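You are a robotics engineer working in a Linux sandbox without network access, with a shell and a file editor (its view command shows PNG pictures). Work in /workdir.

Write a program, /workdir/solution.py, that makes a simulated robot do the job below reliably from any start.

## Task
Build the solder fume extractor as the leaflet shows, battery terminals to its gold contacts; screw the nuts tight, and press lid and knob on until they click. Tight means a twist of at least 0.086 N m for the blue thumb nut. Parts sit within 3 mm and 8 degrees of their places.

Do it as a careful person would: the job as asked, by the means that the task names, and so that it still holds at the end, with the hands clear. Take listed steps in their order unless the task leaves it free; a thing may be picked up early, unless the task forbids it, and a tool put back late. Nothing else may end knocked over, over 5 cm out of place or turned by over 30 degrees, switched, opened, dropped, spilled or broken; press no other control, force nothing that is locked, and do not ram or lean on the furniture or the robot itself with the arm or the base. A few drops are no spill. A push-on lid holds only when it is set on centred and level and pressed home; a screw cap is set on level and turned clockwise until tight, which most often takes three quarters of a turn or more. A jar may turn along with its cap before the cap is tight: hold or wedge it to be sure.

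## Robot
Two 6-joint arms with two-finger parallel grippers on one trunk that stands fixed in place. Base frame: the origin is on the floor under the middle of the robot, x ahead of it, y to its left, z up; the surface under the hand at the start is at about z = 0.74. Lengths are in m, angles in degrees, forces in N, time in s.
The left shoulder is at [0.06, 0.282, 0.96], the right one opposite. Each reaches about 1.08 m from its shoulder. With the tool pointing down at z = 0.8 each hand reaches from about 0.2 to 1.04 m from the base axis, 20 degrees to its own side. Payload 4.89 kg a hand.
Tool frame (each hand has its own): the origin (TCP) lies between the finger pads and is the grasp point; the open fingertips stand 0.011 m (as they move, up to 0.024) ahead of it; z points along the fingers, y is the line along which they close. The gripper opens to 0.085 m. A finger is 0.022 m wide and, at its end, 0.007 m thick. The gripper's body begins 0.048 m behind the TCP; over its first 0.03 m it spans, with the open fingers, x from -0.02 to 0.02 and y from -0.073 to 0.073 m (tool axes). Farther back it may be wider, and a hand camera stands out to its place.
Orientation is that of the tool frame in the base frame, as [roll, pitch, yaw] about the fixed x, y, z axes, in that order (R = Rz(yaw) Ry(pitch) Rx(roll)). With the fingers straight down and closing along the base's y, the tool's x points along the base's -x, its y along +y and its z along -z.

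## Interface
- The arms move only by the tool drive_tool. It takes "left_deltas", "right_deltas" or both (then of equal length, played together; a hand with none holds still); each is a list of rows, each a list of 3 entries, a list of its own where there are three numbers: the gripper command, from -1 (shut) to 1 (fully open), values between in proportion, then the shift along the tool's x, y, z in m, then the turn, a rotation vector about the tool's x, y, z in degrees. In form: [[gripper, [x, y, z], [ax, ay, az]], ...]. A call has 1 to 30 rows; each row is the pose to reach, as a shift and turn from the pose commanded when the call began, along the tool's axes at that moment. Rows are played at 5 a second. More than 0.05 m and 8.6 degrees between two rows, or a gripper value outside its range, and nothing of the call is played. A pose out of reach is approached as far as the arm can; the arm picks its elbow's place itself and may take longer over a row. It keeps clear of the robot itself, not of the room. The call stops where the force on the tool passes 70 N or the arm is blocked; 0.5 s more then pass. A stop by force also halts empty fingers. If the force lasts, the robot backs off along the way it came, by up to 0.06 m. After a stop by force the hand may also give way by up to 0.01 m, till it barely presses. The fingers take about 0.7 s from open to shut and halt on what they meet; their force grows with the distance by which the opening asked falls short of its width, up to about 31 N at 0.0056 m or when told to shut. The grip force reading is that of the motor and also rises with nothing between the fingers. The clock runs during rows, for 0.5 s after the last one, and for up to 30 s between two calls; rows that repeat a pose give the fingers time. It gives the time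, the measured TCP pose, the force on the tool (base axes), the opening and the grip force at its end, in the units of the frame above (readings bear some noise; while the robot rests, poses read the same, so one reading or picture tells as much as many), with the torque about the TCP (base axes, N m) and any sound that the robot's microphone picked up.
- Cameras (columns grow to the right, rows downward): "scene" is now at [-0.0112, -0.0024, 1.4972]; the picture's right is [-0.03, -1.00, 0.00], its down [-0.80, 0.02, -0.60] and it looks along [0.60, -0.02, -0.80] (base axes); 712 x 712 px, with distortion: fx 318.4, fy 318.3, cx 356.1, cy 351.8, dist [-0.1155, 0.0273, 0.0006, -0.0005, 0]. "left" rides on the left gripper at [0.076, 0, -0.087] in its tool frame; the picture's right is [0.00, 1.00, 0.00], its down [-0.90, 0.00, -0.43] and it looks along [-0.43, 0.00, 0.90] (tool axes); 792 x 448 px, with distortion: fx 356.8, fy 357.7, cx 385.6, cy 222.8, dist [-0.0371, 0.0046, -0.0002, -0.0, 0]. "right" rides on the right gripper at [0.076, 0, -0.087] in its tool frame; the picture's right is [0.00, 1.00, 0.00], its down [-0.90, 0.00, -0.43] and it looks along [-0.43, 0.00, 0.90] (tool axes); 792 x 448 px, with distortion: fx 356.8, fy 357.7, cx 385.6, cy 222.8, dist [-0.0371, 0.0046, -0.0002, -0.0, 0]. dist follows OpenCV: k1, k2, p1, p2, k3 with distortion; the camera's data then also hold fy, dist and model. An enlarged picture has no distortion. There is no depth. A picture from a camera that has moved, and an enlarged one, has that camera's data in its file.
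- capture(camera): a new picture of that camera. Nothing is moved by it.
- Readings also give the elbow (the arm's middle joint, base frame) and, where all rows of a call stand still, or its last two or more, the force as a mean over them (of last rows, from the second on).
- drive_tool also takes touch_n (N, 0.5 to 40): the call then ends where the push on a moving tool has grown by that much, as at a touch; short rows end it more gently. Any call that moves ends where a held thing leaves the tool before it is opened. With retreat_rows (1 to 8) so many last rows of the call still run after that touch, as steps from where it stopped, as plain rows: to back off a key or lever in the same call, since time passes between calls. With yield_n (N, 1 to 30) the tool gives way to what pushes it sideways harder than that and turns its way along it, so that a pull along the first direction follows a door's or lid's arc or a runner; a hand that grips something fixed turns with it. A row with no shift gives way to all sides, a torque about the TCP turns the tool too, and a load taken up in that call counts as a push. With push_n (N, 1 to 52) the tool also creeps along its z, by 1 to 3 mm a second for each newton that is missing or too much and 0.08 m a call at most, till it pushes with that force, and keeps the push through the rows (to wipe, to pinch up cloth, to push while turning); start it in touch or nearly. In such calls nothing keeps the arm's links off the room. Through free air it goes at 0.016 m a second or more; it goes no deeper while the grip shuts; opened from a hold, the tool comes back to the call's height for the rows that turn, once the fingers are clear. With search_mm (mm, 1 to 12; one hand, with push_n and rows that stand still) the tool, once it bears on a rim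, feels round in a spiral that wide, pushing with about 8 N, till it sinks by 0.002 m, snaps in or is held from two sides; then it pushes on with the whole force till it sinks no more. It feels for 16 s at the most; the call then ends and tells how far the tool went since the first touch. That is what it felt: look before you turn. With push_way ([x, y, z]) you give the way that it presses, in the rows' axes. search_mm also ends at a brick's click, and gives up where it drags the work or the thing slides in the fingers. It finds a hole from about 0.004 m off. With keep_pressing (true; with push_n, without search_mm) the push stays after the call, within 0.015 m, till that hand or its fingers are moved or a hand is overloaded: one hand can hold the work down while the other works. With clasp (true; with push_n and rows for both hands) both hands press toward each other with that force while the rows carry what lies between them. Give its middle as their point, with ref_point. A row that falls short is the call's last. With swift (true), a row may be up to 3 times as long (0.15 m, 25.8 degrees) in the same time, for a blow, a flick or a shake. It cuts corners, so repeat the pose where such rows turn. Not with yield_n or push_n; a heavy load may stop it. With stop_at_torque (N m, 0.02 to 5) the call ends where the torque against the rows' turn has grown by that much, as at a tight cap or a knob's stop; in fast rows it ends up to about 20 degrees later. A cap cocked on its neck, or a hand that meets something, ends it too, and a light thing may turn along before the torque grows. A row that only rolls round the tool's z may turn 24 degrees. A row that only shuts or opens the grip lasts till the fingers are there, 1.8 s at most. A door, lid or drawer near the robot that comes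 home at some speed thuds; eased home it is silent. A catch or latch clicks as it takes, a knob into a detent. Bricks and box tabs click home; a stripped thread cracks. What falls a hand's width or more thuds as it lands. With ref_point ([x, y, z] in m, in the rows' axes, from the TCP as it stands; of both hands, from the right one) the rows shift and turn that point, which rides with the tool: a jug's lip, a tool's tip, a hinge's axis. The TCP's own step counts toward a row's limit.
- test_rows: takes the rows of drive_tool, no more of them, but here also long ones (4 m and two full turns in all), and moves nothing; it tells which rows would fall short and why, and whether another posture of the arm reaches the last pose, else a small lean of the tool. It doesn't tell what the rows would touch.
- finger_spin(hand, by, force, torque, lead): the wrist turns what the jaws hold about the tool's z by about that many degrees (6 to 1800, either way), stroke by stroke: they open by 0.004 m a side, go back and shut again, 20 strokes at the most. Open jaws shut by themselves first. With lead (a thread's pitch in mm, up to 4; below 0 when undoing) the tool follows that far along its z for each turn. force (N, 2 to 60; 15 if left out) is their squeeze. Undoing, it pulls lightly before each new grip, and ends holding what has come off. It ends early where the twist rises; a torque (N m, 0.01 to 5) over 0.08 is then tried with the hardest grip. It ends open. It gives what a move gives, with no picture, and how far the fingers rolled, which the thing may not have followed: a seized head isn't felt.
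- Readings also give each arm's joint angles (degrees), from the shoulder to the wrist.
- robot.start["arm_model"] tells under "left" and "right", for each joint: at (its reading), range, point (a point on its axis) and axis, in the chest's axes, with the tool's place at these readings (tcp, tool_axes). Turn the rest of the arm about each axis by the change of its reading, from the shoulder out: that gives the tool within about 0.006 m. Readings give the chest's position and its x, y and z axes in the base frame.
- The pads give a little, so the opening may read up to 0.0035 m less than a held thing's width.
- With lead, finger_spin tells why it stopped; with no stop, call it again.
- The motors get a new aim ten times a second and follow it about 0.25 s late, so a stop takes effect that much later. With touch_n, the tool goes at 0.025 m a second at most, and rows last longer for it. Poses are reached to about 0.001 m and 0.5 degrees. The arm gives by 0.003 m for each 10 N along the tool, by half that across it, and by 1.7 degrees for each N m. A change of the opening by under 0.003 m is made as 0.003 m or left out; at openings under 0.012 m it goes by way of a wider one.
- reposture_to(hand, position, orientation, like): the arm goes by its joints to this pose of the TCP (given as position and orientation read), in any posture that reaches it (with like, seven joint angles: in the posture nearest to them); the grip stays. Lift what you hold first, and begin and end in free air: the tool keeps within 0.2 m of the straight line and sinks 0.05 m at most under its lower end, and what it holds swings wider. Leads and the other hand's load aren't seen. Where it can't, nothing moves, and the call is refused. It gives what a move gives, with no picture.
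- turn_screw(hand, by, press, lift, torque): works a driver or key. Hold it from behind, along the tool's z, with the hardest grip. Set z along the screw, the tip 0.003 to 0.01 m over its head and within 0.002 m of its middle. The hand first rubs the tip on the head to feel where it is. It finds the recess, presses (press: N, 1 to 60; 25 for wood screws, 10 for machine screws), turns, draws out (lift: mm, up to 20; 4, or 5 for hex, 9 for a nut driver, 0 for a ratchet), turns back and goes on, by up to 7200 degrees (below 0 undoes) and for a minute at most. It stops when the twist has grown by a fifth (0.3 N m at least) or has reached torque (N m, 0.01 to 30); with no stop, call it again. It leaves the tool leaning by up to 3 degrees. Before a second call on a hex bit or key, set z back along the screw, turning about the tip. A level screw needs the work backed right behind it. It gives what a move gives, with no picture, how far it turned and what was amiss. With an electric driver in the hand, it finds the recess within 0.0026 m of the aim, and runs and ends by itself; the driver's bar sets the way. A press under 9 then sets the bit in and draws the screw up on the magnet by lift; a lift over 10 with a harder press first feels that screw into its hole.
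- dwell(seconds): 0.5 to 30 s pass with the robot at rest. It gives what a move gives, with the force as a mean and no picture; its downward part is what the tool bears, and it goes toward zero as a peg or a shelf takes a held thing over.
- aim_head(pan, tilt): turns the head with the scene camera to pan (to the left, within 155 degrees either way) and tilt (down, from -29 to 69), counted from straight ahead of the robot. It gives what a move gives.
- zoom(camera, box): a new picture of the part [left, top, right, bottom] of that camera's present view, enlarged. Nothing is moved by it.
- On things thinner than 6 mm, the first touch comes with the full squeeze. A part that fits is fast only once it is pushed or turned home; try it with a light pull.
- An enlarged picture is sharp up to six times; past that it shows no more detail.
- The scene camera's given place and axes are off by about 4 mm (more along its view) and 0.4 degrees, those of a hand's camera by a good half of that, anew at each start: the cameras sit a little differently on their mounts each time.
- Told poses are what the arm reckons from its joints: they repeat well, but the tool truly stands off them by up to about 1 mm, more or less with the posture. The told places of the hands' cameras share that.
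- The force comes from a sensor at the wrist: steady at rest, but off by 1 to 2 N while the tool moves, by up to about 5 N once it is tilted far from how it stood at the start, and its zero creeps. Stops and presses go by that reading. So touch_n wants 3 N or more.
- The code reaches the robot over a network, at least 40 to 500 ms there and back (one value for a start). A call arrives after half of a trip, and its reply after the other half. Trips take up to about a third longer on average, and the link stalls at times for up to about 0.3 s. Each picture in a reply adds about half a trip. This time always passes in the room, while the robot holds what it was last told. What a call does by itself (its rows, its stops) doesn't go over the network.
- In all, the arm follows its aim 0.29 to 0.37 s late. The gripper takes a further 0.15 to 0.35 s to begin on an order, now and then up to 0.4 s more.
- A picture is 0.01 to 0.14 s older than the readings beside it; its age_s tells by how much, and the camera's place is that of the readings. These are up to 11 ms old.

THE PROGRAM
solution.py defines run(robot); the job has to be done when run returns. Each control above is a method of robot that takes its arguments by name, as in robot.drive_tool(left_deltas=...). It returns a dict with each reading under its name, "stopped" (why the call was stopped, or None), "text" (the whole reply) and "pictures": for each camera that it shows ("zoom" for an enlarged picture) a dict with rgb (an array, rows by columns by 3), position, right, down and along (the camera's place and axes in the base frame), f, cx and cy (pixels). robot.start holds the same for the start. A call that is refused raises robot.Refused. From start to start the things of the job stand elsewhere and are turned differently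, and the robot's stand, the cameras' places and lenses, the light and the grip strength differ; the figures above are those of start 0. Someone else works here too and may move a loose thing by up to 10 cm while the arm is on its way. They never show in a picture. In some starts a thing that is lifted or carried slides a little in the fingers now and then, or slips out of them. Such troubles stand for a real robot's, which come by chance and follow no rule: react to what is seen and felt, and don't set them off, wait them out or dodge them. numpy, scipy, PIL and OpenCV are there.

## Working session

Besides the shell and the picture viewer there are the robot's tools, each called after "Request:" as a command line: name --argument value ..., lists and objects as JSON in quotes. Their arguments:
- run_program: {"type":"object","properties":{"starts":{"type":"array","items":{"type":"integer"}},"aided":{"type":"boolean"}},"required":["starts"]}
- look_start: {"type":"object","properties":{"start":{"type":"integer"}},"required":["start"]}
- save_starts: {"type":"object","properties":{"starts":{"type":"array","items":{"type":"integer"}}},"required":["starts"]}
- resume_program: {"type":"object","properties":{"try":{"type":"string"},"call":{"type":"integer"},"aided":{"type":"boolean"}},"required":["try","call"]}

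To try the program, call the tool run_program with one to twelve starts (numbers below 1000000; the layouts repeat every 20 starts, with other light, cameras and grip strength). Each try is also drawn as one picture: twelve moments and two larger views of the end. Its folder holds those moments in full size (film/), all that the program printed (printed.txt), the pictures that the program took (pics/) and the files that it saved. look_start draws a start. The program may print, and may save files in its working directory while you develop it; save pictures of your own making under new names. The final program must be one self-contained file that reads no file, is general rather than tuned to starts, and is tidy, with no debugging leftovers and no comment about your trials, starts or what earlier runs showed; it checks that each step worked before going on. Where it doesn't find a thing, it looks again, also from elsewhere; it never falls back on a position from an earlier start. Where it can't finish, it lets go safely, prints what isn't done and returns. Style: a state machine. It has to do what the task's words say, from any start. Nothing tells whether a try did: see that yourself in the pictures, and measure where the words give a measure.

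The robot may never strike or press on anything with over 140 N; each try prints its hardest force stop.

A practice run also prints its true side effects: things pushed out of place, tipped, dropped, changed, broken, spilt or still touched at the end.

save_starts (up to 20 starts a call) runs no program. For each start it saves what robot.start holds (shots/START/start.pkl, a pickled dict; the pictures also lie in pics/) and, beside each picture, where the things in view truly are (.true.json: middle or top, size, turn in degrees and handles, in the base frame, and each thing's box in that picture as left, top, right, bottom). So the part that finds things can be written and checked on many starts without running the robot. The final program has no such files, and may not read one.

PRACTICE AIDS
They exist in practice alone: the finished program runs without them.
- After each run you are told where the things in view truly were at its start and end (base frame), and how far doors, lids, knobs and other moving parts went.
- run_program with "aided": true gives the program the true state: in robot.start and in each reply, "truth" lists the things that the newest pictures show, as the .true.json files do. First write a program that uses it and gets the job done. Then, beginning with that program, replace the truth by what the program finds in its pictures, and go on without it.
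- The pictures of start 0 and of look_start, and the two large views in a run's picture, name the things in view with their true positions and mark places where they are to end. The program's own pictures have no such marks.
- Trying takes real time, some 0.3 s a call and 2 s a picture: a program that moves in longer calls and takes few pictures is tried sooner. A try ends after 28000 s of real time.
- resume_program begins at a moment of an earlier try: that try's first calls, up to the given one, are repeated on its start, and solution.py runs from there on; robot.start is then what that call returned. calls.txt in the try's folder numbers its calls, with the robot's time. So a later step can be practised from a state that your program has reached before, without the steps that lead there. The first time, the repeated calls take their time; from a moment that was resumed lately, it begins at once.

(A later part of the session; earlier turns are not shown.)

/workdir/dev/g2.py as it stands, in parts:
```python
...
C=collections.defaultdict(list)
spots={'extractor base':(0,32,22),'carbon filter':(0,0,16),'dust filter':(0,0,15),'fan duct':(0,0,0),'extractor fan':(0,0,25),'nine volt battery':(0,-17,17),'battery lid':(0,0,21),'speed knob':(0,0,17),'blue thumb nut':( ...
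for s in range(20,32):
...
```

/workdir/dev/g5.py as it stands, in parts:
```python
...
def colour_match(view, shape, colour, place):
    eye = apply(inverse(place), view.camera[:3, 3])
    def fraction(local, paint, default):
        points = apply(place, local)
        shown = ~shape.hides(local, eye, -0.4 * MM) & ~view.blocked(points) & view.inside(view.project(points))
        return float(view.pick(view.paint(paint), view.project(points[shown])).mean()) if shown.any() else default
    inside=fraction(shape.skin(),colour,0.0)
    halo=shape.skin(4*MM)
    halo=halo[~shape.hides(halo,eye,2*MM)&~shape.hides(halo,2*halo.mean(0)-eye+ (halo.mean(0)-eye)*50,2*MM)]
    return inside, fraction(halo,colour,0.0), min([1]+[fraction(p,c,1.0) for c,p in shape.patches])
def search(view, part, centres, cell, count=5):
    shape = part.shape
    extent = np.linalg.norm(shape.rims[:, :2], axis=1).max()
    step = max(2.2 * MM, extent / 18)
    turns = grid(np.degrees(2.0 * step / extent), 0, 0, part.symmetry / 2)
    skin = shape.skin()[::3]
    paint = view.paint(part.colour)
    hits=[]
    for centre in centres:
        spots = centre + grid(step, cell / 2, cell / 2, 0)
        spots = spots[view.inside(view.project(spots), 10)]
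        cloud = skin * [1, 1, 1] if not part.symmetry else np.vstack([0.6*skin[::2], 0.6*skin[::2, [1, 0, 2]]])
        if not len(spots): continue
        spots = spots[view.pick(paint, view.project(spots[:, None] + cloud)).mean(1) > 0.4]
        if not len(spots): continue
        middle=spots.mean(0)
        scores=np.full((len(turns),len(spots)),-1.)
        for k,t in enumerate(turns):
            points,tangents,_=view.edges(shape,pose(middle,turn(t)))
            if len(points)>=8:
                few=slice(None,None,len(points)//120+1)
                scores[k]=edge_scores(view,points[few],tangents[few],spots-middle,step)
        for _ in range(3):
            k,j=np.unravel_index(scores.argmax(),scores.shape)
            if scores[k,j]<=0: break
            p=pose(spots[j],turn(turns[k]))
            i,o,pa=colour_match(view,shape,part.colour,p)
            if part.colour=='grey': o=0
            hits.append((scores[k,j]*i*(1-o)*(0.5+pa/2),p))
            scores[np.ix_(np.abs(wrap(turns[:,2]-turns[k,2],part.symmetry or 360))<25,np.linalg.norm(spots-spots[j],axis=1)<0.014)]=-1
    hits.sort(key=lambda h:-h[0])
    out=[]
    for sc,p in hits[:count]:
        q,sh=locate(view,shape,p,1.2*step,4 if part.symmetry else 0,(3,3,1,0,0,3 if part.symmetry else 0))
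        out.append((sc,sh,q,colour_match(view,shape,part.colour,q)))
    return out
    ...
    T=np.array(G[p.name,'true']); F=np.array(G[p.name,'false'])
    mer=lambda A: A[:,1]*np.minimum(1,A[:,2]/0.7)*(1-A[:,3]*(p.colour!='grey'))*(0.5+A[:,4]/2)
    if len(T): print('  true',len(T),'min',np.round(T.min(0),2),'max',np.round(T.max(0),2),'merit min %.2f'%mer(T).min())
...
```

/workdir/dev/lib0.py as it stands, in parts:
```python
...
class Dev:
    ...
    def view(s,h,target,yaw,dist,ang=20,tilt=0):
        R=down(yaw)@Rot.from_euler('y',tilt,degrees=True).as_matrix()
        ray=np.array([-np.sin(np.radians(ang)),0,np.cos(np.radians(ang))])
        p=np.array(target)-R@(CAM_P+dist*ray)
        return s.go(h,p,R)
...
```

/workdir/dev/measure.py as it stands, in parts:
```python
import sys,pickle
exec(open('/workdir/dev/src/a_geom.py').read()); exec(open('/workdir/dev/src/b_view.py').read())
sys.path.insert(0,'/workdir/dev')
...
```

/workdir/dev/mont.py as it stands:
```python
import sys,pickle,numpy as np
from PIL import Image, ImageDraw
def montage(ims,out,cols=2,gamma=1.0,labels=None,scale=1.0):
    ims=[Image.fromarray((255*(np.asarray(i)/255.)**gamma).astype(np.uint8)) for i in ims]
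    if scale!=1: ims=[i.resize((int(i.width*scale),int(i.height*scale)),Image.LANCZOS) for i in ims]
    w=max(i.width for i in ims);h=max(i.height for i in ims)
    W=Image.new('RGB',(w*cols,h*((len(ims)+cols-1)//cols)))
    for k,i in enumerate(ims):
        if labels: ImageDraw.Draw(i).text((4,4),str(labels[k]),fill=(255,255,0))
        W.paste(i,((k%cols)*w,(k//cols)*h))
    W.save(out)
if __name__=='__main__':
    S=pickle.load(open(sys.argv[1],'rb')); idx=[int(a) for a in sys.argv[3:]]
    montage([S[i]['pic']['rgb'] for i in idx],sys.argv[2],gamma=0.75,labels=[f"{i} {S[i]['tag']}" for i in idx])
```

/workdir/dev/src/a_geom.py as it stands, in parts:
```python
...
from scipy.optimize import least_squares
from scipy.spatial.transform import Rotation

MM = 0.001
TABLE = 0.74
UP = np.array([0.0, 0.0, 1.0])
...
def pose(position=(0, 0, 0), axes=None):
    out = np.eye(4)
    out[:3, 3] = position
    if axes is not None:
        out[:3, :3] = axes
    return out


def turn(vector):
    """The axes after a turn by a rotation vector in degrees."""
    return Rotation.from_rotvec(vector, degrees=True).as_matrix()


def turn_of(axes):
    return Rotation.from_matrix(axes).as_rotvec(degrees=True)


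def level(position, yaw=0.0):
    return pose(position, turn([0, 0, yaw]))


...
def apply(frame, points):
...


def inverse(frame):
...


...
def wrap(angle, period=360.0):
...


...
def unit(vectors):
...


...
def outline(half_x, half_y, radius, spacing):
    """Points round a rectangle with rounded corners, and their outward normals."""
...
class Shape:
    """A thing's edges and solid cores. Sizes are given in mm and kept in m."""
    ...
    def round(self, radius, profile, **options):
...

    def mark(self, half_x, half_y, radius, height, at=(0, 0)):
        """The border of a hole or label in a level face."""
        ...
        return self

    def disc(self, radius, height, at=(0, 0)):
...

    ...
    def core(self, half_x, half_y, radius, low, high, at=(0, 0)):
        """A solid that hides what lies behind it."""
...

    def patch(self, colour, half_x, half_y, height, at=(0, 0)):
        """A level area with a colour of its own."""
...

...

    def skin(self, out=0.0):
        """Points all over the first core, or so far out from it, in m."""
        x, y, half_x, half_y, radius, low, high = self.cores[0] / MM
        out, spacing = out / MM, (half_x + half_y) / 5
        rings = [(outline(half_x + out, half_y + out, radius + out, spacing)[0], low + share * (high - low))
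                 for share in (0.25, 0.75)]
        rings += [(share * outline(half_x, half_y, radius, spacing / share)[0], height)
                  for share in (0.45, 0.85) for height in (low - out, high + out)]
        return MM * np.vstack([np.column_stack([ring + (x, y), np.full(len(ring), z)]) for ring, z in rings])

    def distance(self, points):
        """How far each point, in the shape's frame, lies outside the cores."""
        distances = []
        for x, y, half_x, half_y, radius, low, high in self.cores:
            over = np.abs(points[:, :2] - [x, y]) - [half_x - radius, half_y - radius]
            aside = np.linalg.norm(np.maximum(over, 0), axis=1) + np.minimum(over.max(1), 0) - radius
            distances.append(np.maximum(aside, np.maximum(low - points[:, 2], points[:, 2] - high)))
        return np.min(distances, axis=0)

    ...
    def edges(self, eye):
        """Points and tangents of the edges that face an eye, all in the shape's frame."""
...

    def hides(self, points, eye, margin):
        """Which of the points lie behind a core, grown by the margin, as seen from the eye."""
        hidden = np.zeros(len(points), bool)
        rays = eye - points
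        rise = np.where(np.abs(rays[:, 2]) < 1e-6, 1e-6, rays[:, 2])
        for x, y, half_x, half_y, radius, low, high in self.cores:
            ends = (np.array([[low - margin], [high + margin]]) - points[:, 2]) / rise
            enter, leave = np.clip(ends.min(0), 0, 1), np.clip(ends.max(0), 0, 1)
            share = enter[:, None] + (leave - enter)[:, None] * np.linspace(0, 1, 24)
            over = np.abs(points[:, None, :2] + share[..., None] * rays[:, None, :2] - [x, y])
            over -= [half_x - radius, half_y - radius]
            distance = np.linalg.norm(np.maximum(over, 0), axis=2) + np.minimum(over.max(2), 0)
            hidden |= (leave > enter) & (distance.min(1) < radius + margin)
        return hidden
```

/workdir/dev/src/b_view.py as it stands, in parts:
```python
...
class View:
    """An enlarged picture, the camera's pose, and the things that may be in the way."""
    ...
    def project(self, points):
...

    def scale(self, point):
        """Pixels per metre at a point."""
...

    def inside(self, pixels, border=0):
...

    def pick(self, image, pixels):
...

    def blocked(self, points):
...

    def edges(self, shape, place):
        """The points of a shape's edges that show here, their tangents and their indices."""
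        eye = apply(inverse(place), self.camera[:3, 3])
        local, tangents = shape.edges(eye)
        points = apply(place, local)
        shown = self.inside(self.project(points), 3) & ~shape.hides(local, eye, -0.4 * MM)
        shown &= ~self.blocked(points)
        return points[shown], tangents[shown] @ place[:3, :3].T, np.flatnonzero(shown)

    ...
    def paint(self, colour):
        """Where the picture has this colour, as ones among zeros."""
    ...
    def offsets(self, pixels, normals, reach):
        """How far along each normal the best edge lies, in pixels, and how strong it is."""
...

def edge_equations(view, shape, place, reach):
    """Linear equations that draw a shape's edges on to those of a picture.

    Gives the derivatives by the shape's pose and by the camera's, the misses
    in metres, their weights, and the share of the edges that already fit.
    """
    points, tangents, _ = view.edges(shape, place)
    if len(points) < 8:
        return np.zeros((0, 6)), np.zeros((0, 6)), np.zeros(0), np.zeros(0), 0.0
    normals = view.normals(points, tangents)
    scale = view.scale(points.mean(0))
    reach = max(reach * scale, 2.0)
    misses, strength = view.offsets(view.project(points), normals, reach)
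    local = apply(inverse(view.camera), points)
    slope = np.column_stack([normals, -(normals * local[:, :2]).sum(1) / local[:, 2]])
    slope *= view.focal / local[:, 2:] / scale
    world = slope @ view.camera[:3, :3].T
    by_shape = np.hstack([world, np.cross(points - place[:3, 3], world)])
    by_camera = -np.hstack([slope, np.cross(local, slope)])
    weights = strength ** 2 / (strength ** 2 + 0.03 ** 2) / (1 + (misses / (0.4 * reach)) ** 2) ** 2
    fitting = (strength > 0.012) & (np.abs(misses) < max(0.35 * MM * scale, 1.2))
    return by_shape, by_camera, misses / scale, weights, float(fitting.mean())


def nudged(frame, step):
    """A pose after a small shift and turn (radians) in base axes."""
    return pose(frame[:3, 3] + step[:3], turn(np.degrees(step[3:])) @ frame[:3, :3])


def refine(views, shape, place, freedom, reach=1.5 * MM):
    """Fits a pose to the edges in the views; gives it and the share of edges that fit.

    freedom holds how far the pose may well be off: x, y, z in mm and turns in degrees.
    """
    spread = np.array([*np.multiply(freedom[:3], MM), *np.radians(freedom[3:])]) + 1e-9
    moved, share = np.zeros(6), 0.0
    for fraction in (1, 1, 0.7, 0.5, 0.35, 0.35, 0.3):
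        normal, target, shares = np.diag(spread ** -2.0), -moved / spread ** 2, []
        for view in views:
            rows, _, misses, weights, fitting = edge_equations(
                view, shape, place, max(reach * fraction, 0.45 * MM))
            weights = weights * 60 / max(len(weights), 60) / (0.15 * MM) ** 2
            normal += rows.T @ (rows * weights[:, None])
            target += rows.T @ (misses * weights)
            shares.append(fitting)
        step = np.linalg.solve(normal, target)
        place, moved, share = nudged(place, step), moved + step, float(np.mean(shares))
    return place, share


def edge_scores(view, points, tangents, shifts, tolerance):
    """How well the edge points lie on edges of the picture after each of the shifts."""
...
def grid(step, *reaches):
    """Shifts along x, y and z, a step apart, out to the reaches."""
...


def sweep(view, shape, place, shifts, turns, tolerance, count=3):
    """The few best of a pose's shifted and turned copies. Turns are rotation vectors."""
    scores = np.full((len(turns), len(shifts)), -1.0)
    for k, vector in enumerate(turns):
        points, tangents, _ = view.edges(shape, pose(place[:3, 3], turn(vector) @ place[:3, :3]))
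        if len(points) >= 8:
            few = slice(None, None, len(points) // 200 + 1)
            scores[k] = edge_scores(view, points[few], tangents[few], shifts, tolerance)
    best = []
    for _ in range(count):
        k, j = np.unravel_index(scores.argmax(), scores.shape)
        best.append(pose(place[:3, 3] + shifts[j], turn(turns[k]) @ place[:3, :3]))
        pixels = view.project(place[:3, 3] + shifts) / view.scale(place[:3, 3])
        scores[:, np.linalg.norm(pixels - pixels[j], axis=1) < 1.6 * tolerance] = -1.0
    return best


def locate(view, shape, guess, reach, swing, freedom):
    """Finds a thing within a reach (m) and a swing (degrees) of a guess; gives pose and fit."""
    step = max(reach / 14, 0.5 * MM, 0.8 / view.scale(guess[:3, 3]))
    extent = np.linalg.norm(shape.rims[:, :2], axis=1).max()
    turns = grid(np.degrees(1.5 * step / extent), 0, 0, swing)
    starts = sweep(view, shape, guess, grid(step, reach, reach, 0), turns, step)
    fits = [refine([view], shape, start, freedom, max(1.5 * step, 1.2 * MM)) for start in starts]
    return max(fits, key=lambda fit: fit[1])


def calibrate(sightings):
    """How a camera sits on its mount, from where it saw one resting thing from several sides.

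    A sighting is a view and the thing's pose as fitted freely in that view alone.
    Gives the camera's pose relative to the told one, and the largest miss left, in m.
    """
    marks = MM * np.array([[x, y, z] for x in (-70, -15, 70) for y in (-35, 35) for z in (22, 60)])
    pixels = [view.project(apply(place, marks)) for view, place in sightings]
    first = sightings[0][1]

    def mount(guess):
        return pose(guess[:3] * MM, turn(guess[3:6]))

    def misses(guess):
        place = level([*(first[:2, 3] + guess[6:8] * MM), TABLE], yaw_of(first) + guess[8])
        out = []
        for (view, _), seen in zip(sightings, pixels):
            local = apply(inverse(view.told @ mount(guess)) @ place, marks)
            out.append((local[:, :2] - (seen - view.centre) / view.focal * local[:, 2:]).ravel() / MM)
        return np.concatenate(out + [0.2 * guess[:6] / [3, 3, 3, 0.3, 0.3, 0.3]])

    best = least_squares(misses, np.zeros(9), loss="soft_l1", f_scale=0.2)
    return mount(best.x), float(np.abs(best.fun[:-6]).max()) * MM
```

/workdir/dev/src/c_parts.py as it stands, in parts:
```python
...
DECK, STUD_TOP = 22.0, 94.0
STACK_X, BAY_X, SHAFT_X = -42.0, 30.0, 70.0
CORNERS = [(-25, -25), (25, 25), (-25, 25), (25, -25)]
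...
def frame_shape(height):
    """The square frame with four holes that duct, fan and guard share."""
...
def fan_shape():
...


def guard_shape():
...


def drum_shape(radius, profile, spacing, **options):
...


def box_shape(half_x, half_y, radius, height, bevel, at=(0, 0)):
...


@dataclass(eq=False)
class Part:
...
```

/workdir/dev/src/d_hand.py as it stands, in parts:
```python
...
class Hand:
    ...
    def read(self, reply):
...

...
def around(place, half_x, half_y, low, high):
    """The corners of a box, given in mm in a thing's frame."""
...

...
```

```bash
cd /workdir/dev; cat v/o1.txt v/o2.txt; ps aux | grep g5 | head; nproc
```

```text
MISS 22 thumb nut 1 [772. 173. 744.] [  0.   0. -90.]
MISS 22 thumb nut 1 [772. 173. 744.] [  0.   0. -90.]
base time 8.4
  true 6 min [0.55 0.8  0.85 0.06 1.  ] max [1.08 0.94 0.98 0.5  1.  ] merit min 0.40
  false [ 0.39  0.75  0.57  0.06  1.   31.    0.74 -0.06] merit 0.57
  false [ 0.98  0.41  0.66  0.    1.   31.    0.64 -0.11] merit 0.39
carbon filter time 0.6
  true 11 min [0.67 0.58 0.95 0.22 1.  ] max [0.99 0.77 1.   0.44 1.  ] merit min 0.32
  false [ 0.3   0.49  0.69  0.    1.   27.    0.57  0.05] merit 0.48
  false [ 0.32  0.49  0.81  0.2   1.   27.    0.61  0.05] merit 0.39
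dust filter time 0.3
  true 10 min [0.73 0.97 0.59 0.   1.  ] max [0.86 0.99 0.67 0.   1.  ] merit min 0.82
  false [ 0.5   0.58  0.76  0.    1.   22.    0.77 -0.24] merit 0.58
  false [ 0.28  0.58  0.68  0.    1.   27.    0.89 -0.04] merit 0.56
fan duct time 1.2
  true 8 min [0.84 0.97 0.71 0.   1.  ] max [1.04 1.   0.88 0.   1.  ] merit min 0.97
  false [ 0.32  0.51  0.88  0.    1.   31.    0.67 -0.52] merit 0.51
  false [ 0.49  0.61  0.59  0.    1.   20.    0.65  0.23] merit 0.51
fan time 1.9
  true 11 min [0.23 0.95 0.86 0.   1.  ] max [0.91 0.98 0.95 0.77 1.  ] merit min 0.23
  false [ 0.15  0.5   0.41  0.    1.   22.    0.9   0.07] merit 0.29
  false [ 0.16  0.58  0.65  0.    0.   31.    0.87 -0.14] merit 0.27
finger guard time 1.9
  true 8 min [0.78 0.88 0.68 0.   1.  ] max [1.15 0.97 1.   0.   1.  ] merit min 0.88
  false [ 0.38  0.53  0.96  0.    1.   29.    0.61  0.25] merit 0.53
  false [ 0.51  0.5   0.98  0.    1.   29.    0.61  0.25] merit 0.50
thumb nut 1 time 0.2
  true 46 min [0.5  0.8  0.76 0.   1.  ] max [0.74 0.85 0.86 0.   1.  ] merit min 0.80
battery time 0.3
  true 10 min [0.6  0.86 0.62 0.   1.  ] max [0.89 1.   0.76 0.   1.  ] merit min 0.86
  false [ 0.41  0.82  0.72  0.    0.33 25.    0.55 -0.19] merit 0.55
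  false [ 0.46  0.81  0.69  0.    0.33 25.    0.55 -0.19] merit 0.53
battery lid time 1.1
  true 9 min [1.13 0.99 1.   0.   1.  ] max [1.4 1.  1.  0.  1. ] merit min 0.99
  false [ 0.64  0.83  0.7   0.    1.   29.    0.61  0.24] merit 0.83
  false [ 0.57  0.79  0.95  0.    1.   29.    0.68  0.24] merit 0.79
speed knob time 1.0
  true 7 min [0.45 0.67 0.9  0.75 1.  ] max [0.6  0.86 1.   0.85 1.  ] merit min 0.67
  false [ 0.35  0.65  1.    1.    1.   25.    0.78  0.09] merit 0.65
  false [ 0.49  0.61  1.    1.    1.   20.    0.87  0.04] merit 0.61

real	6m50.357s
user	6m47.340s
sys	0m0.641s
agent     2370  0.0  0.0   4320  2676 ?        S    09:19   0:00 grep g5
2
```

```bash
cd /workdir/dev; pkill -f g5.py; python3 - <<'EOF'
s=open('g5.py').read()
a=s.index("    halo=shape.skin(4*MM)"); b=s.index("def search")
s=s[:a]+'''    pts=view.project(apply(place,shape.rims[:,:3][shape.distance(shape.rims[:,:3])<1.5*MM]))
    mask=cv2.fillConvexPoly(np.zeros(view.rgb.shape[:2],np.uint8),cv2.convexHull(np.rint(pts).astype(np.int32)),1)
    d=cv2.distanceTransform(1-mask,cv2.DIST_L2,3)/view.scale(place[:3,3])
    halo=(d>1.5*MM)&(d<5*MM)
    return inside, float(view.paint(colour)[halo].mean()) if halo.any() else 0., min([1]+[fraction(p,c,1.0) for c,p in shape.patches])
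'''+s[b:]
s=s.replace("for _ in range(3):","for _ in range(4):")
open('g5.py','w').write(s)
EOF
export OMP_NUM_THREADS=1; python3 -m cProfile -s cumtime g5.py tray 20 2>&1 | head -70 | cut -c1-150
```

```text
MISS 20 fan duct [547. 239. 744.] [  0.   0. -90.]
base time 14.8
  false [ 0.39  0.45  0.56  0.24  1.   20.    0.56 -0.06] merit 0.27
  false [ 0.39  0.31  0.38  0.17  1.   20.    0.55 -0.07] merit 0.14
carbon filter time 1.3
  true 1 min [1.27 0.65 1.   0.12 1.  ] max [1.27 0.65 1.   0.12 1.  ] merit min 0.57
  false [ 0.85  0.37  0.7   0.01  1.   20.    0.54  0.24] merit 0.37
  false [ 0.24  0.31  0.76  0.22  1.   20.    0.55  0.25] merit 0.24
dust filter time 0.7
  true 1 min [0.87 0.95 0.67 0.   1.  ] max [0.87 0.95 0.67 0.   1.  ] merit min 0.90
  false [ 0.1   0.22  0.7   0.4   1.   20.    0.7   0.39] merit 0.13
  false [ 0.09  0.2   0.3   0.43  1.   20.    0.48 -0.24] merit 0.05
fan duct time 2.5
  false [ 0.39  0.5   0.61  0.    1.   20.    0.65  0.24] merit 0.43
  false [ 0.18  0.47  0.52  0.19  1.   20.    0.65  0.25] merit 0.28
fan time 4.3
  true 1 min [0.59 0.98 1.   0.46 1.  ] max [0.59 0.98 1.   0.46 1.  ] merit min 0.53
  false [ 0.11  0.67  0.67  0.29  1.   20.    0.75  0.37] merit 0.45
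  false [ 0.13  0.41  0.91  0.45  1.   20.    0.52 -0.03] merit 0.22
finger guard time 3.9
  true 1 min [0.84 0.97 0.68 0.   1.  ] max [0.84 0.97 0.68 0.   1.  ] merit min 0.95
  false [ 0.1   0.42  0.89  0.62  1.   20.    0.57 -0.53] merit 0.16
  false [ 0.08  0.23  0.48  0.04  1.   20.    0.56 -0.27] merit 0.15
thumb nut 1 time 0.6
  true 4 min [0.67 0.82 0.67 0.   1.  ] max [0.77 0.86 0.75 0.   1.  ] merit min 0.82
battery time 0.7
  true 1 min [0.58 0.96 0.49 0.   1.  ] max [0.58 0.96 0.49 0.   1.  ] merit min 0.67
  false [ 0.29  0.77  0.5   0.    0.33 20.    0.55 -0.21] merit 0.37
  false [ 0.14  0.51  0.43  0.17  0.56 20.    0.56 -0.21] merit 0.20
battery lid time 2.1
  true 1 min [1.17 0.98 0.85 0.   1.  ] max [1.17 0.98 0.85 0.   1.  ] merit min 0.98
  false [ 0.3   0.65  1.    0.31  1.   20.    0.54 -0.52] merit 0.45
  false [ 0.58  0.57  1.    0.27  1.   20.    0.65  0.24] merit 0.41
speed knob time 1.6
  true 1 min [0.97 0.77 1.   0.92 1.  ] max [0.97 0.77 1.   0.92 1.  ] merit min 0.77
  false [ 0.43  0.82  1.    0.54  1.   20.    0.71  0.37] merit 0.82
  false [ 0.52  0.41  1.    0.96  1.   20.    0.52 -0.36] merit 0.41
         6255530 function calls (6237963 primitive calls) in 65.319 seconds

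   Ordered by: cumulative time

   ncalls  tottime  percall  cumtime  percall filename:lineno(function)
    547/1    0.005    0.000   65.319   65.319 {built-in method builtins.exec}
        1    0.004    0.004   65.319   65.319 g5.py:1(<module>)
       20    0.377    0.019   64.749    3.237 g5.py:14(search)
     4557    0.228    0.000   43.811    0.010 b_view.py:52(edges)
    10622   14.850    0.001   42.319    0.004 a_geom.py:217(hides)
   314201   29.142    0.000   29.142    0.000 {method 'reduce' of 'numpy.ufunc' objects}
     5311    0.044    0.000   27.371    0.005 b_view.py:45(blocked)
       92    0.003    0.000   26.743    0.291 b_view.py:191(locate)
      276    0.090    0.000   18.880    0.068 b_view.py:135(refine)
     1932    0.122    0.000   18.552    0.010 b_view.py:106(edge_equations)
    92209    0.049    0.000   17.213    0.000 {method 'max' of 'numpy.ndarray' objects}
    92209    0.028    0.000   17.164    0.000 _methods.py:41(_amax)
     2613    1.080    0.000    9.483    0.004 b_view.py:156(edge_scores)
    68861    1.094    0.000    8.293    0.000 _linalg.py:2623(norm)
       92    0.034    0.000    7.838    0.085 b_view.py:174(sweep)
     1932    0.809    0.000    4.410    0.002 b_view.py:87(offsets)
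      643    0.415    0.001    4.071    0.006 g5.py:2(colour_match)
    21840    1.863    0.000    3.314    0.000 b_view.py:30(project)
     5796    0.041    0.000    2.589    0.000 _interpolation.py:374(map_coordinates)
     3662    1.848    0.001    2.552    0.001 b_view.py:41(pick)
     5796    2.335    0.000    2.335    0.000 {built-in method scipy.ndimage._nd_image.geometric_transform}
     4557    0.888    0.000    2.067    0.000 a_geom.py:191(edges)
     8865    0.537    0.000    1.805    0.000 b_view.py:38(inside)
    13734    0.015    0.000    1.589    0.000 {method 'sum' of 'numpy.ndarray' objects}
    13734    0.006    0.000    1.575    0.000 _methods.py:49(_sum)
      754    0.016    0.000    1.550    0.002 g5.py:4(fraction)
    51130    1.430    0.000    1.443    0.000 a_geom.py:52(apply)
   100117    0.050    0.000    1.368    0.000 {method 'min' of 'numpy.ndarray' objects}
```

```bash
cd /workdir/dev; python3 - <<'EOF'
s=open('src/a_geom.py').read()
a=s.index("    def hides(")
s=s[:a]+'''    def hides(self, points, eye, margin):
        """Which of the points lie behind a core, grown by the margin, as seen from the eye."""
        hidden = np.zeros(len(points), bool)
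        starts, rays = points.T, (eye - points).T + 1e-9
        for x, y, half_x, half_y, radius, low, high in self.cores:
            near = (np.array([[x - half_x], [y - half_y], [low]]) - margin - starts) / rays
            far = (np.array([[x + half_x], [y + half_y], [high]]) + margin - starts) / rays
            enter, leave = np.minimum(near, far).max(0).clip(0, 1), np.maximum(near, far).min(0).clip(0, 1)
            met = np.flatnonzero(leave > enter)
            share = enter[met] + (leave - enter)[met] * np.linspace(0, 1, 9)[:, None]
            over_x = np.abs(starts[0, met] + share * rays[0, met] - x) - half_x + radius
            over_y = np.abs(starts[1, met] + share * rays[1, met] - y) - half_y + radius
            hidden[met] |= np.hypot(over_x.clip(0), over_y.clip(0)).min(0) <= max(radius + margin, 0)
        return hidden
'''
open('src/a_geom.py','w').write(s)
s=open('g5.py').read()
s=s.replace("        cloud = skin * [1, 1, 1] if not part.symmetry else np.vstack([0.6*skin[::2], 0.6*skin[::2, [1, 0, 2]]])\n","")
s=s.replace("    skin = shape.skin()[::3]\n","    r=0.9*shape.cores[0][2:4].min(); cloud=np.array([[r*np.cos(a),r*np.sin(a),0.8*shape.cores[0][6]] for a in np.arange(12)*np.pi/6])\n")
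s=s.replace("out.append((sc,sh,q,","full=shape.edges(apply(inverse(q),view.camera[:3,3]))[0]; cov=(view.inside(view.project(apply(q,full)),3)&~view.blocked(apply(q,full))).mean()\n        out.append((sc,sh*min(1,cov/0.85),q,")
s=s.replace("(1-A[:,3]*(p.colour!='grey'))","(1-A[:,3]*{'grey':0,'black':0.4}.get(p.colour,1))").replace("A[:,2]/0.7","A[:,2]/0.55")
s=s.replace("if part.colour=='grey': o=0","o*={'grey':0,'black':0.4}.get(part.colour,1)")
open('g5.py','w').write(s)
EOF
export OMP_NUM_THREADS=1; (time python3 g5.py tile 21 23 24 26 28 30) > v/o1.txt 2>&1 & (time python3 g5.py tray 20 21 22 23 24 25 26 27 28 29 30 31) > v/o2.txt 2>&1; wait; cat v/o1.txt v/o2.txt
```

```text
base time 4.1
  true 7 min [1.02 0.8  0.86 0.31 1.  ] max [1.32 0.94 0.98 0.52 1.  ] merit min 0.67
  false [ 0.53  0.69  0.67  0.44  1.   30.    0.73 -0.02] merit 0.57
  false [ 0.51  0.68  0.67  0.45  1.   30.    0.73 -0.02] merit 0.56
carbon filter time 0.8
  true 12 min [1.26 0.65 0.95 0.05 1.  ] max [1.39 0.77 1.   0.15 1.  ] merit min 0.61
  false [ 0.28  0.49  0.71  0.51  1.   21.    0.52  0.13] merit 0.39
  false [ 0.46  0.62  1.    0.98  1.   26.    0.61 -0.06] merit 0.38
dust filter time 0.4
  true 10 min [0.72 0.96 0.6  0.   1.  ] max [0.85 0.99 0.65 0.   1.  ] merit min 0.96
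  false [ 0.47  0.68  0.76  0.    1.   28.    0.68 -0.31] merit 0.68
  false [ 0.38  0.68  0.78  0.    1.   28.    0.68 -0.31] merit 0.68
fan duct time 1.0
  true 6 min [0.87 0.99 0.73 0.   1.  ] max [0.97 1.   0.83 0.   1.  ] merit min 0.99
  false [ 0.33  0.51  0.52  0.    1.   26.    0.65  0.18] merit 0.48
  false [ 0.38  0.51  0.52  0.    1.   21.    0.65  0.24] merit 0.48
fan time 2.0
  true 12 min [0.73 0.95 0.94 0.3  1.  ] max [0.96 0.98 1.   0.63 1.  ] merit min 0.73
  false [ 0.11  0.52  0.62  0.67  0.   21.    0.53  0.15] merit 0.19
  false [ 0.12  0.41  0.52  0.08  0.   21.    0.65 -0.18] merit 0.19
finger guard time 1.2
  true 7 min [0.97 0.94 0.84 0.   1.  ] max [1.17 0.98 0.96 0.   1.  ] merit min 0.94
  false [ 0.44  0.53  0.95  0.3   1.   21.    0.57  0.25] merit 0.37
  false [ 0.43  0.5   0.95  0.28  1.   26.    0.57  0.2 ] merit 0.36
thumb nut 1 time 0.2
  true 48 min [0.54 0.8  0.79 0.   1.  ] max [0.82 0.86 0.88 0.   1.  ] merit min 0.80
battery time 0.3
  true 12 min [0.59 0.88 0.59 0.   1.  ] max [0.97 1.   0.76 0.   1.  ] merit min 0.88
  false [ 0.38  0.84  0.61  0.    0.33 23.    0.55 -0.19] merit 0.56
  false [ 0.38  0.82  0.62  0.    0.33 30.    0.6  -0.2 ] merit 0.55
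battery lid time 1.2
  true 9 min [1.26 0.98 1.   0.   1.  ] max [1.39 1.   1.   0.   1.  ] merit min 0.98
  false [ 0.37  0.64  0.52  0.05  1.   30.    0.85 -0.12] merit 0.58
  false [ 0.33  0.74  0.43  0.03  1.   21.    0.83 -0.11] merit 0.57
speed knob time 1.2
  true 6 min [0.46 0.78 0.79 0.87 1.  ] max [0.61 0.89 1.   0.95 1.  ] merit min 0.78
  false [ 0.46  0.64  0.98  1.    1.   26.    0.88 -0.  ] merit 0.64
  false [ 0.39  0.62  0.76  0.57  1.   26.    0.54  0.06] merit 0.62

real	4m55.639s
user	4m52.488s
sys	0m0.761s
base time 4.3
  true 1 min [0.94 0.85 0.95 0.47 1.  ] max [0.94 0.85 0.95 0.47 1.  ] merit min 0.69
  false [ 0.7   0.49  0.6   0.03  1.   21.    0.56 -0.05] merit 0.48
  false [ 0.57  0.47  0.64  0.25  1.   25.    0.56 -0.06] merit 0.42
carbon filter time 0.7
  true 12 min [1.13 0.55 0.98 0.03 1.  ] max [1.33 0.8  1.   0.12 1.  ] merit min 0.53
  false [ 0.44  0.62  0.71  0.47  1.   25.    0.52 -0.04] merit 0.50
  false [ 0.87  0.43  0.68  0.01  1.   27.    0.6   0.14] merit 0.43
dust filter time 0.4
  true 12 min [0.66 0.82 0.64 0.   1.  ] max [1.01 0.95 0.81 0.   1.  ] merit min 0.82
  false [ 0.16  0.51  0.68  0.31  1.   25.    0.67 -0.27] merit 0.35
  false [ 0.32  0.35  0.71  0.23  1.   28.    0.75 -0.27] merit 0.27
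fan duct time 1.1
  true 12 min [0.59 0.88 0.5  0.   1.  ] max [0.81 0.97 0.7  0.   1.  ] merit min 0.88
  false [ 0.44  0.54  0.62  0.    1.   29.    0.7   0.24] merit 0.54
  false [ 0.38  0.53  0.61  0.    1.   31.    0.7   0.19] merit 0.53
fan time 1.9
  true 12 min [0.8  0.97 0.97 0.19 1.  ] max [0.99 0.99 1.   0.59 1.  ] merit min 0.75
  false [ 0.15  0.57  0.89  0.47  0.   21.    0.59 -0.1 ] merit 0.23
  false [ 0.13  0.46  0.88  0.39  0.   31.    0.61 -0.08] merit 0.19
finger guard time 1.3
  true 12 min [0.62 0.94 0.54 0.   1.  ] max [0.99 0.98 1.   0.   1.  ] merit min 0.94
  false [ 0.08  0.47  0.51  0.44  1.   25.    0.67 -0.44] merit 0.25
  false [ 0.08  0.44  0.5   0.41  1.   25.    0.67 -0.43] merit 0.24
thumb nut 1 time 0.2
  true 48 min [0.22 0.77 0.56 0.   1.  ] max [0.83 0.87 0.86 0.   1.  ] merit min 0.77
battery time 0.3
  true 12 min [0.41 0.72 0.42 0.   1.  ] max [0.61 0.96 0.58 0.   1.  ] merit min 0.55
  false [ 0.22  0.8   0.54  0.    0.33 31.    0.64 -0.25] merit 0.52
  false [ 0.27  0.8   0.53  0.    0.33 21.    0.55 -0.19] merit 0.51
battery lid time 1.1
  true 12 min [1.04 0.8  0.85 0.   1.  ] max [1.34 1.   1.   0.   1.  ] merit min 0.80
  false [ 0.35  0.74  0.59  0.11  1.   29.    0.6   0.25] merit 0.65
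  false [ 0.35  0.76  0.67  0.14  1.   29.    0.6   0.23] merit 0.65
speed knob time 1.0
  true 12 min [0.86 0.71 1.   0.92 1.  ] max [1.04 0.85 1.   0.98 1.  ] merit min 0.71
  false [ 0.54  0.58  1.    1.    1.   31.    0.56 -0.39] merit 0.58
  false [ 0.44  0.87  0.33  1.    1.   21.    0.62  0.12] merit 0.51

real	4m54.219s
user	4m51.916s
sys	0m0.571s
```

```bash
cd /workdir/dev; cp -r src src_v0; python3 - <<'EOF'
s=open('src/a_geom.py').read()
a=s.index("    def skin("); b=s.index("    def distance(")
s=s[:a]+'''    def extent(self):
        """How far it reaches out from its own upright axis."""
        return np.linalg.norm(self.rims[:, :2], axis=1).max()

    def skin(self):
        """Points all over the first core."""
        x, y, half_x, half_y, radius, low, high = self.cores[0] / MM
        spacing = (half_x + half_y) / 5
        rings = [(outline(half_x, half_y, radius, spacing)[0], low + share * (high - low))
                 for share in (0.25, 0.75)]
        rings += [(share * outline(half_x, half_y, radius, spacing / share)[0], height)
                  for share in (0.45, 0.85) for height in (low, high)]
        return MM * np.vstack([np.column_stack([ring + (x, y), np.full(len(ring), z)]) for ring, z in rings])

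'''+s[b:]
open('src/a_geom.py','w').write(s)

s=open('src/b_view.py').read()
a=s.index("def locate("); b=s.index("def calibrate(")
s=s[:a]+'''def locate(view, shape, guess, reach, swing, freedom):
    """Finds a thing within a reach (m) and a swing (degrees) of a guess; gives pose and fit."""
    step = max(reach / 14, 0.5 * MM, 0.8 / view.scale(guess[:3, 3]))
    turns = grid(np.degrees(1.5 * step / shape.extent()), 0, 0, swing)
    starts = sweep(view, shape, guess, grid(step, reach, reach, 0), turns, step)
    fits = [refine([view], shape, start, freedom, max(1.5 * step, 1.2 * MM)) for start in starts]
    return max(fits, key=lambda fit: fit[1])


def likeness(view, shape, colour, place):
    """From 0 to 1: how far a thing at this pose is in sight, has its colours, and ends there."""
    eye = apply(inverse(place), view.camera[:3, 3])

    def in_sight(local):
        points = apply(place, local[~shape.hides(local, eye, -0.4 * MM)])
        return points, view.inside(view.project(points)) & ~view.blocked(points)

    def painted(local, paint):
        points, seen = in_sight(local)
        return view.pick(view.paint(paint), view.project(points[seen])).mean() if seen.any() else None

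    points, seen = in_sight(shape.edges(eye)[0])
    fill = painted(shape.skin(), colour)
    if fill is None or seen.sum() < 8:
        return 0.0
    hull = cv2.convexHull(view.project(points[seen]).astype(np.float32))[:, 0]
    halo = np.linspace(hull, np.roll(hull, 1, axis=0), 5, endpoint=False).reshape(-1, 2)
    halo += unit(halo - hull.mean(0)) * 4 * MM * view.scale(place[:3, 3])
    spill = view.pick(view.paint(colour), halo).mean() - {"grey": 1.0, "black": 0.6}.get(colour, 0.05)
    patches = [painted(local, paint) for paint, local in shape.patches]
    return float(min(1, seen.mean() / 0.8) * min(1, fill / 0.42) * np.clip(1 - 1.5 * spill, 0, 1)
                 * min([1.0] + [0.4 + share for share in patches if share is not None]))


def search(view, part, centres, cell, count):
    """The likeliest poses of a part in square cells of the table, as (merit, pose), best first."""
    shape, hits = part.shape, []
    step = max(2.2 * MM, shape.extent() / 18)
    turns = grid(np.degrees(2 * step / shape.extent()), 0, 0, part.symmetry / 2)
    radius, height = 0.9 * shape.cores[0][2:4].min(), 0.8 * shape.cores[0][6]
    ring = np.array([[radius * np.cos(a), radius * np.sin(a), height] for a in np.arange(12) * np.pi / 6])
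    for centre in centres:
        spots = centre + grid(step, cell / 2, cell / 2, 0)
        spots = spots[view.inside(view.project(spots), 10) & ~view.blocked(spots + UP * height)]
        spots = spots[view.pick(view.paint(part.colour), view.project(spots[:, None] + ring)).mean(1) > 0.4]
        if len(spots):
            middle = spots.mean(0)
            for score, place in ranked(view, shape, pose(middle), spots - middle, turns, step, 5, 14 * MM):
                hits.append((score * likeness(view, shape, part.colour, place), place))
    finds = []
    swing = 4 if part.symmetry else 0
    for _, start in sorted(hits, key=lambda hit: -hit[0])[:count + 4]:
        place, share = locate(view, shape, start, 1.2 * step, swing, (3, 3, 1, 0, 0, swing))
        finds.append((share * likeness(view, shape, part.colour, place), place))
    return sorted(finds, key=lambda find: -find[0])


def find_leaflet(views):
    """The pose of the standing leaflet's front foot, from its broad white margins; or None."""
    spots = grid(2.5 * MM, 0.2, 0.6, 0) + [0.82, -0.05, TABLE]
    white = np.zeros(len(spots), bool)
    for view in views:
        pixels = view.project(spots)
        white |= view.inside(pixels) & (view.pick(view.paint("white"), pixels) > 0)
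    spots = spots.reshape(len(np.unique(spots[:, 0])), -1, 3)
    paper = cv2.morphologyEx(white.reshape(spots.shape[:2]).astype(np.uint8), cv2.MORPH_OPEN, np.ones((1, 25)))
    foot = np.array([spots[column.argmax(), k] for k, column in enumerate(paper.T) if column.any()])
    if len(foot) < 60:
        return None
    foot = foot[np.abs(foot[:, 0] - np.median(foot[:, 0])) < 0.03]
    slope, offset = siegelslopes(foot[:, 0], foot[:, 1])
    middle = (foot[:, 1].min() + foot[:, 1].max()) / 2
    return level([offset + slope * middle, middle, TABLE], -np.degrees(np.arctan(slope)))


'''+s[b:]
a=s.index("def sweep("); b=s.index("def locate(")
s=s[:a]+'''def ranked(view, shape, place, shifts, turns, tolerance, count, apart):
    """The few best of a pose's shifted and turned copies, as (score, pose).

    Turns are rotation vectors. Copies that look less than `apart` (m) from a better one are left out.
    """
    scores = np.full((len(turns), len(shifts)), -1.0)
    for k, vector in enumerate(turns):
        points, tangents = view.edges(shape, pose(place[:3, 3], turn(vector) @ place[:3, :3]))
        if len(points) >= 8:
            few = slice(None, None, len(points) // 150 + 1)
            scores[k] = edge_scores(view, points[few], tangents[few], shifts, tolerance)
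    spots = view.project(place[:3, 3] + shifts) / view.scale(place[:3, 3])
    best = []
    while not best or (len(best) < count and scores.max() > 0):
        k, j = np.unravel_index(scores.argmax(), scores.shape)
        best.append((scores[k, j], pose(place[:3, 3] + shifts[j], turn(turns[k]) @ place[:3, :3])))
        alike = np.abs(wrap(np.linalg.norm(turns - turns[k], axis=1))) < 25
        scores[np.ix_(alike, np.linalg.norm(spots - spots[j], axis=1) < apart)] = -1.0
    return best


'''+s[b:]
s=s.replace('''    starts = sweep(view, shape, guess, grid(step, reach, reach, 0), turns, step)
    fits = [refine([view], shape, start, freedom, max(1.5 * step, 1.2 * MM)) for start in starts]''','''    starts = ranked(view, shape, guess, grid(step, reach, reach, 0), turns, step, 3, 1.6 * step)
    fits = [refine([view], shape, start, freedom, max(1.5 * step, 1.2 * MM)) for _, start in starts]''')
s=s.replace('''that show here, their tangents and their indices."""''','''that show here, and their tangents."""''')
s=s.replace("tangents[shown] @ place[:3, :3].T, np.flatnonzero(shown)","tangents[shown] @ place[:3, :3].T")
s=s.replace("points, tangents, _ = view.edges","points, tangents = view.edges")
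a=s.index("def edge_equations("); b=s.index("def nudged(")
s=s[:a]+'''def edge_equations(view, shape, place, reach):
    """Linear equations that draw a shape's edges on to those of a picture.

    Gives the derivatives by the shape's pose, the misses in metres, their
    weights, and the share of the edges that already fit.
    """
    points, tangents = view.edges(shape, place)
    if len(points) < 8:
        return np.zeros((0, 6)), np.zeros(0), np.zeros(0), 0.0
    normals = view.normals(points, tangents)
    scale = view.scale(points.mean(0))
    reach = max(reach * scale, 2.0)
    misses, strength = view.offsets(view.project(points), normals, reach)
    local = apply(inverse(view.camera), points)
    slope = np.column_stack([normals, -(normals * local[:, :2]).sum(1) / local[:, 2]])
    slope = (slope * view.focal / local[:, 2:] / scale) @ view.camera[:3, :3].T
    rows = np.hstack([slope, np.cross(points - place[:3, 3], slope)])
    weights = strength ** 2 / (strength ** 2 + 0.03 ** 2) / (1 + (misses / (0.4 * reach)) ** 2) ** 2
    fitting = (strength > 0.012) & (np.abs(misses) < max(0.35 * MM * scale, 1.2))
    return rows, misses / scale, weights, float(fitting.mean())


'''+s[b:]
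s=s.replace("rows, _, misses, weights, fitting","rows, misses, weights, fitting")
open('src/b_view.py','w').write(s)
s=open('src/a_geom.py').read()
s=s.replace("from scipy.spatial.transform import Rotation\n","from scipy.spatial.transform import Rotation\nfrom scipy.stats import siegelslopes\n")
open('src/a_geom.py','w').write(s)

s=open('src/c_parts.py').read()
a=s.index("@dataclass")
s=s[:a]+'''def battery_shape():
    shape = box_shape(12.92, 22.53, 1, 17.3, 1.0, (0, -1.5))
    return shape.mark(11.05, 4.82, 0, 17.3, (0, 12.75)).patch("white", 7, 2, 17.3, (0, 12.75))


def leaflet_shape():
    """The room that the leaflet takes up behind its front foot, in steps."""
    shape = Shape()
    for k in range(6):
        shape.core(96 - 16 * k, 210, 0, 44 * k, 44 * k + 44, (96, 0))
    return shape


@dataclass(eq=False)
class Part:
    name: str
    shape: Shape
    colour: str
    height: float       # mm
    width: float        # mm between the fingers, along the part's y
    symmetry: float     # degrees after which it looks the same; 0 if it is round
    tips: float = 0     # mm from its underside up to the fingertips that hold it
    entry: float = 0    # mm: the height at which it meets its guide on the base
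    lanes: float = 90   # degrees between the hand's headings that fit on the base

    def corners(self, place, margin):
        """The corners of a box round it, with a margin in mm."""
        half = self.shape.cores[0][2:4] / MM + margin
        return around(place, *half, -margin / 2, self.height + margin / 2)


@dataclass(eq=False)
class Step:
    part: Part
    seat: tuple         # mm, in the base's frame
    fixing: str = "lay"

    def seat_on(self, base):
        return base @ pose(np.multiply(self.seat, MM))


CARBON = Part("carbon filter", drum_shape(23, [(0, 0), (0, 16)], 1.5).disc(21.55, 16).disc(20.3, 13.9),
              "black", 16, 46, 0, tips=6, entry=26)
DUST = Part("dust filter", drum_shape(23.05, [(0, 2.9), (0, 14.1), (0.9, 15)], 1.5),
            "white", 15, 46, 0, tips=5, entry=38)
DUCT = Part("fan duct", frame_shape(32).disc(25.57, 32), "orange", 32, 60, 90, tips=14, entry=STUD_TOP)
FAN = Part("fan", fan_shape(), "black", 25, 60, 90, tips=9, entry=STUD_TOP)
GUARD = Part("finger guard", guard_shape(), "orange", 13, 44, 90, tips=4.5, entry=STUD_TOP)
NUT = Part("thumb nut", drum_shape(8.85, [(0, 8.3), (0, 19.2), (1.0, 20.4)], 0.8, bevels=True).disc(2.31, 20.4),
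           "blue", 20.4, 17.7, 0, tips=12, entry=STUD_TOP)
BATTERY = Part("battery", battery_shape(), "green", 17.3, 48, 360, tips=9.5, entry=30, lanes=360)
LID = Part("battery lid", box_shape(18.19, 29.36, 0, 21, 0.25), "orange", 21, 58.6, 180,
           tips=9.5, entry=30, lanes=180)
KNOB = Part("speed knob", drum_shape(9.48, [(0, -0.4), (0, 15.4), (1.05, 17.3)], 0.8).disc(8.43, 17.3),
            "grey", 17.3, 19.2, 0, tips=6, entry=35.8, lanes=180)
STEPS = [
    Step(CARBON, (STACK_X, 0, DECK)),
    Step(DUST, (STACK_X, 0, 35)),
    Step(DUCT, (STACK_X, 0, DECK)),
    Step(FAN, (STACK_X, 0, 54)),
    Step(GUARD, (STACK_X, 0, 79)),
    *[Step(NUT, (STACK_X + x, y, 82), "screw") for x, y in CORNERS],
    Step(BATTERY, (BAY_X, 0, DECK)),
    Step(LID, (BAY_X, 0, DECK), "press"),
    Step(KNOB, (SHAFT_X, 0, 26), "press"),
]
THREAD_TOP = 85.3       # mm: where a nut rests on its stud before it is turned
PITCH = 0.7             # mm
NUT_TORQUE = 0.13       # N m: safely above the 0.086 that counts as tight


'''
open('src/c_parts.py','w').write(s)
EOF
cat > env.py <<'EOF'
import sys,pickle,glob,time,os,json
from PIL import Image
for f in ('a_geom','b_view','c_parts','d_hand'):
    exec(compile(open(f'/workdir/dev/src/{f}.py').read(),f'/workdir/dev/src/{f}.py','exec'))
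from mont import montage
TRUE={'base':'extractor base','carbon filter':'carbon filter','dust filter':'dust filter','fan duct':'fan duct','fan':'extractor fan','finger guard':'finger guard','battery':'nine volt battery','battery lid':'battery lid','speed knob':'speed knob','thumb nut':'blue thumb nut'}
def draw(view,shape,place,img=None,col=(255,0,0),r=14):
    img=(255*(view.rgb/255.)**0.75).astype(np.uint8) if img is None else img
    pts=view.edges(shape,place)[0]
    for u,v in view.project(pts): cv2.circle(img,(int(u*16),int(v*16)),r,col,-1,cv2.LINE_AA,4)
    return img
def show(p): return '%s %s'%(np.round(p[:3,3]*1000,1),np.round(turn_of(p[:3,:3]),1))
np.set_printoptions(suppress=True,linewidth=200)
def loadpic(path):
    d=json.load(open(path[:-4]+'.json')); d['rgb']=np.array(Image.open(path).convert('RGB')); return d
def zooms(run): return sorted(glob.glob(f'/workdir/runs/{run}/pics/*_zoom.png'),key=lambda p:int(os.path.basename(p).split('_')[0]))
EOF
cat > g6.py <<'EOF'
from env import *
for s in range(20,32):
    D=pickle.load(open(f'/workdir/runs/007_start{s}/shots.pkl','rb'))
    V=[View(sh['pic']) for sh in D['shots'] if sh['tag']=='tile']
    L=find_leaflet(V); L2=find_leaflet([View(D['shots'][5]['pic'])])
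    t=[t for t in D['truth'] if 'extractor leaflet' in t['name']]
    print(s,show(L),show(L2),t and (round(t[0]['centre'][0]-0.096,3),t[0]['centre'][1],t[0]['yaw']+90))
EOF
python3 g6.py; grep -n "heard" /workdir/runs/006_start0/printed.txt | cut -c1-400
```

```text
20 [758.2  22.5 740. ] [0. 0. 2.] [760.6  23.8 740. ] [0.  0.  2.2] (0.753, 0.035, 2.0)
21 [777.8  40.  740. ] [0.  0.  3.5] [779.8  41.2 740. ] [0.  0.  3.8] []
22 [880.  121.3 740. ] [0. 0. 0.] [880.  121.3 740. ] [0. 0. 0.] []
23 [788.  -42.5 740. ] [0.  0.  2.1] [790.7 -41.3 740. ] [0.  0.  2.5] (0.78, -0.036, 2.0)
24 [775.   12.5 740. ] [0. 0. 0.] [777.9  13.8 740. ] [ 0.   0.  -0.7] []
25 [778.6 -70.  740. ] [0.  0.  4.6] [781. -70. 740.] [0.  0.  4.9] []
26 [765.4 -15.  740. ] [0. 0. 3.] [768.5 -10.  740. ] [0.  0.  3.7] (0.758, -0.006, 3.0)
27 [ 803.2 -161.2  740. ] [ 0.   0.  -5.9] [ 803.8 -186.2  740. ] [ 0.  0. -6.] []
28 [761.3 -93.8 740. ] [ 0.   0.  -3.6] [770.  -88.8 740. ] [0. 0. 0.] (0.747, -0.088, -4.0)
29 [782.6 -37.5 740. ] [0.  0.  1.5] [784.9 -36.3 740. ] [0.  0.  2.4] (0.787, -0.038, 2.0)
30 [801.4  33.8 740. ] [0.  0.  0.5] [804.4  36.3 740. ] [0.  0.  1.3] []
31 [806.9  -1.3 740. ] [0.  0.  3.2] [807.8   0.  740. ] [0.  0.  2.9] (0.807, 0.012, 3.0)
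221:   # 306 992.3 drive_tool {'push_n': 28} [0.5924, -0.0567, 0.7892] [-179.9, 0.1, 143.0] F [-6.0, -1.1, 27.7] T [-0.1, 0.17, 0.01] 0.0585 ['heard: snap']
237:   # 331 1029.0 drive_tool {'push_n': 28} [0.6234, -0.0813, 0.7994] [179.8, 0.1, 179.8] F [-6.4, -0.7, 27.4] T [0.04, 0.31, -0.05] 0.0192 ['heard: snap']
```

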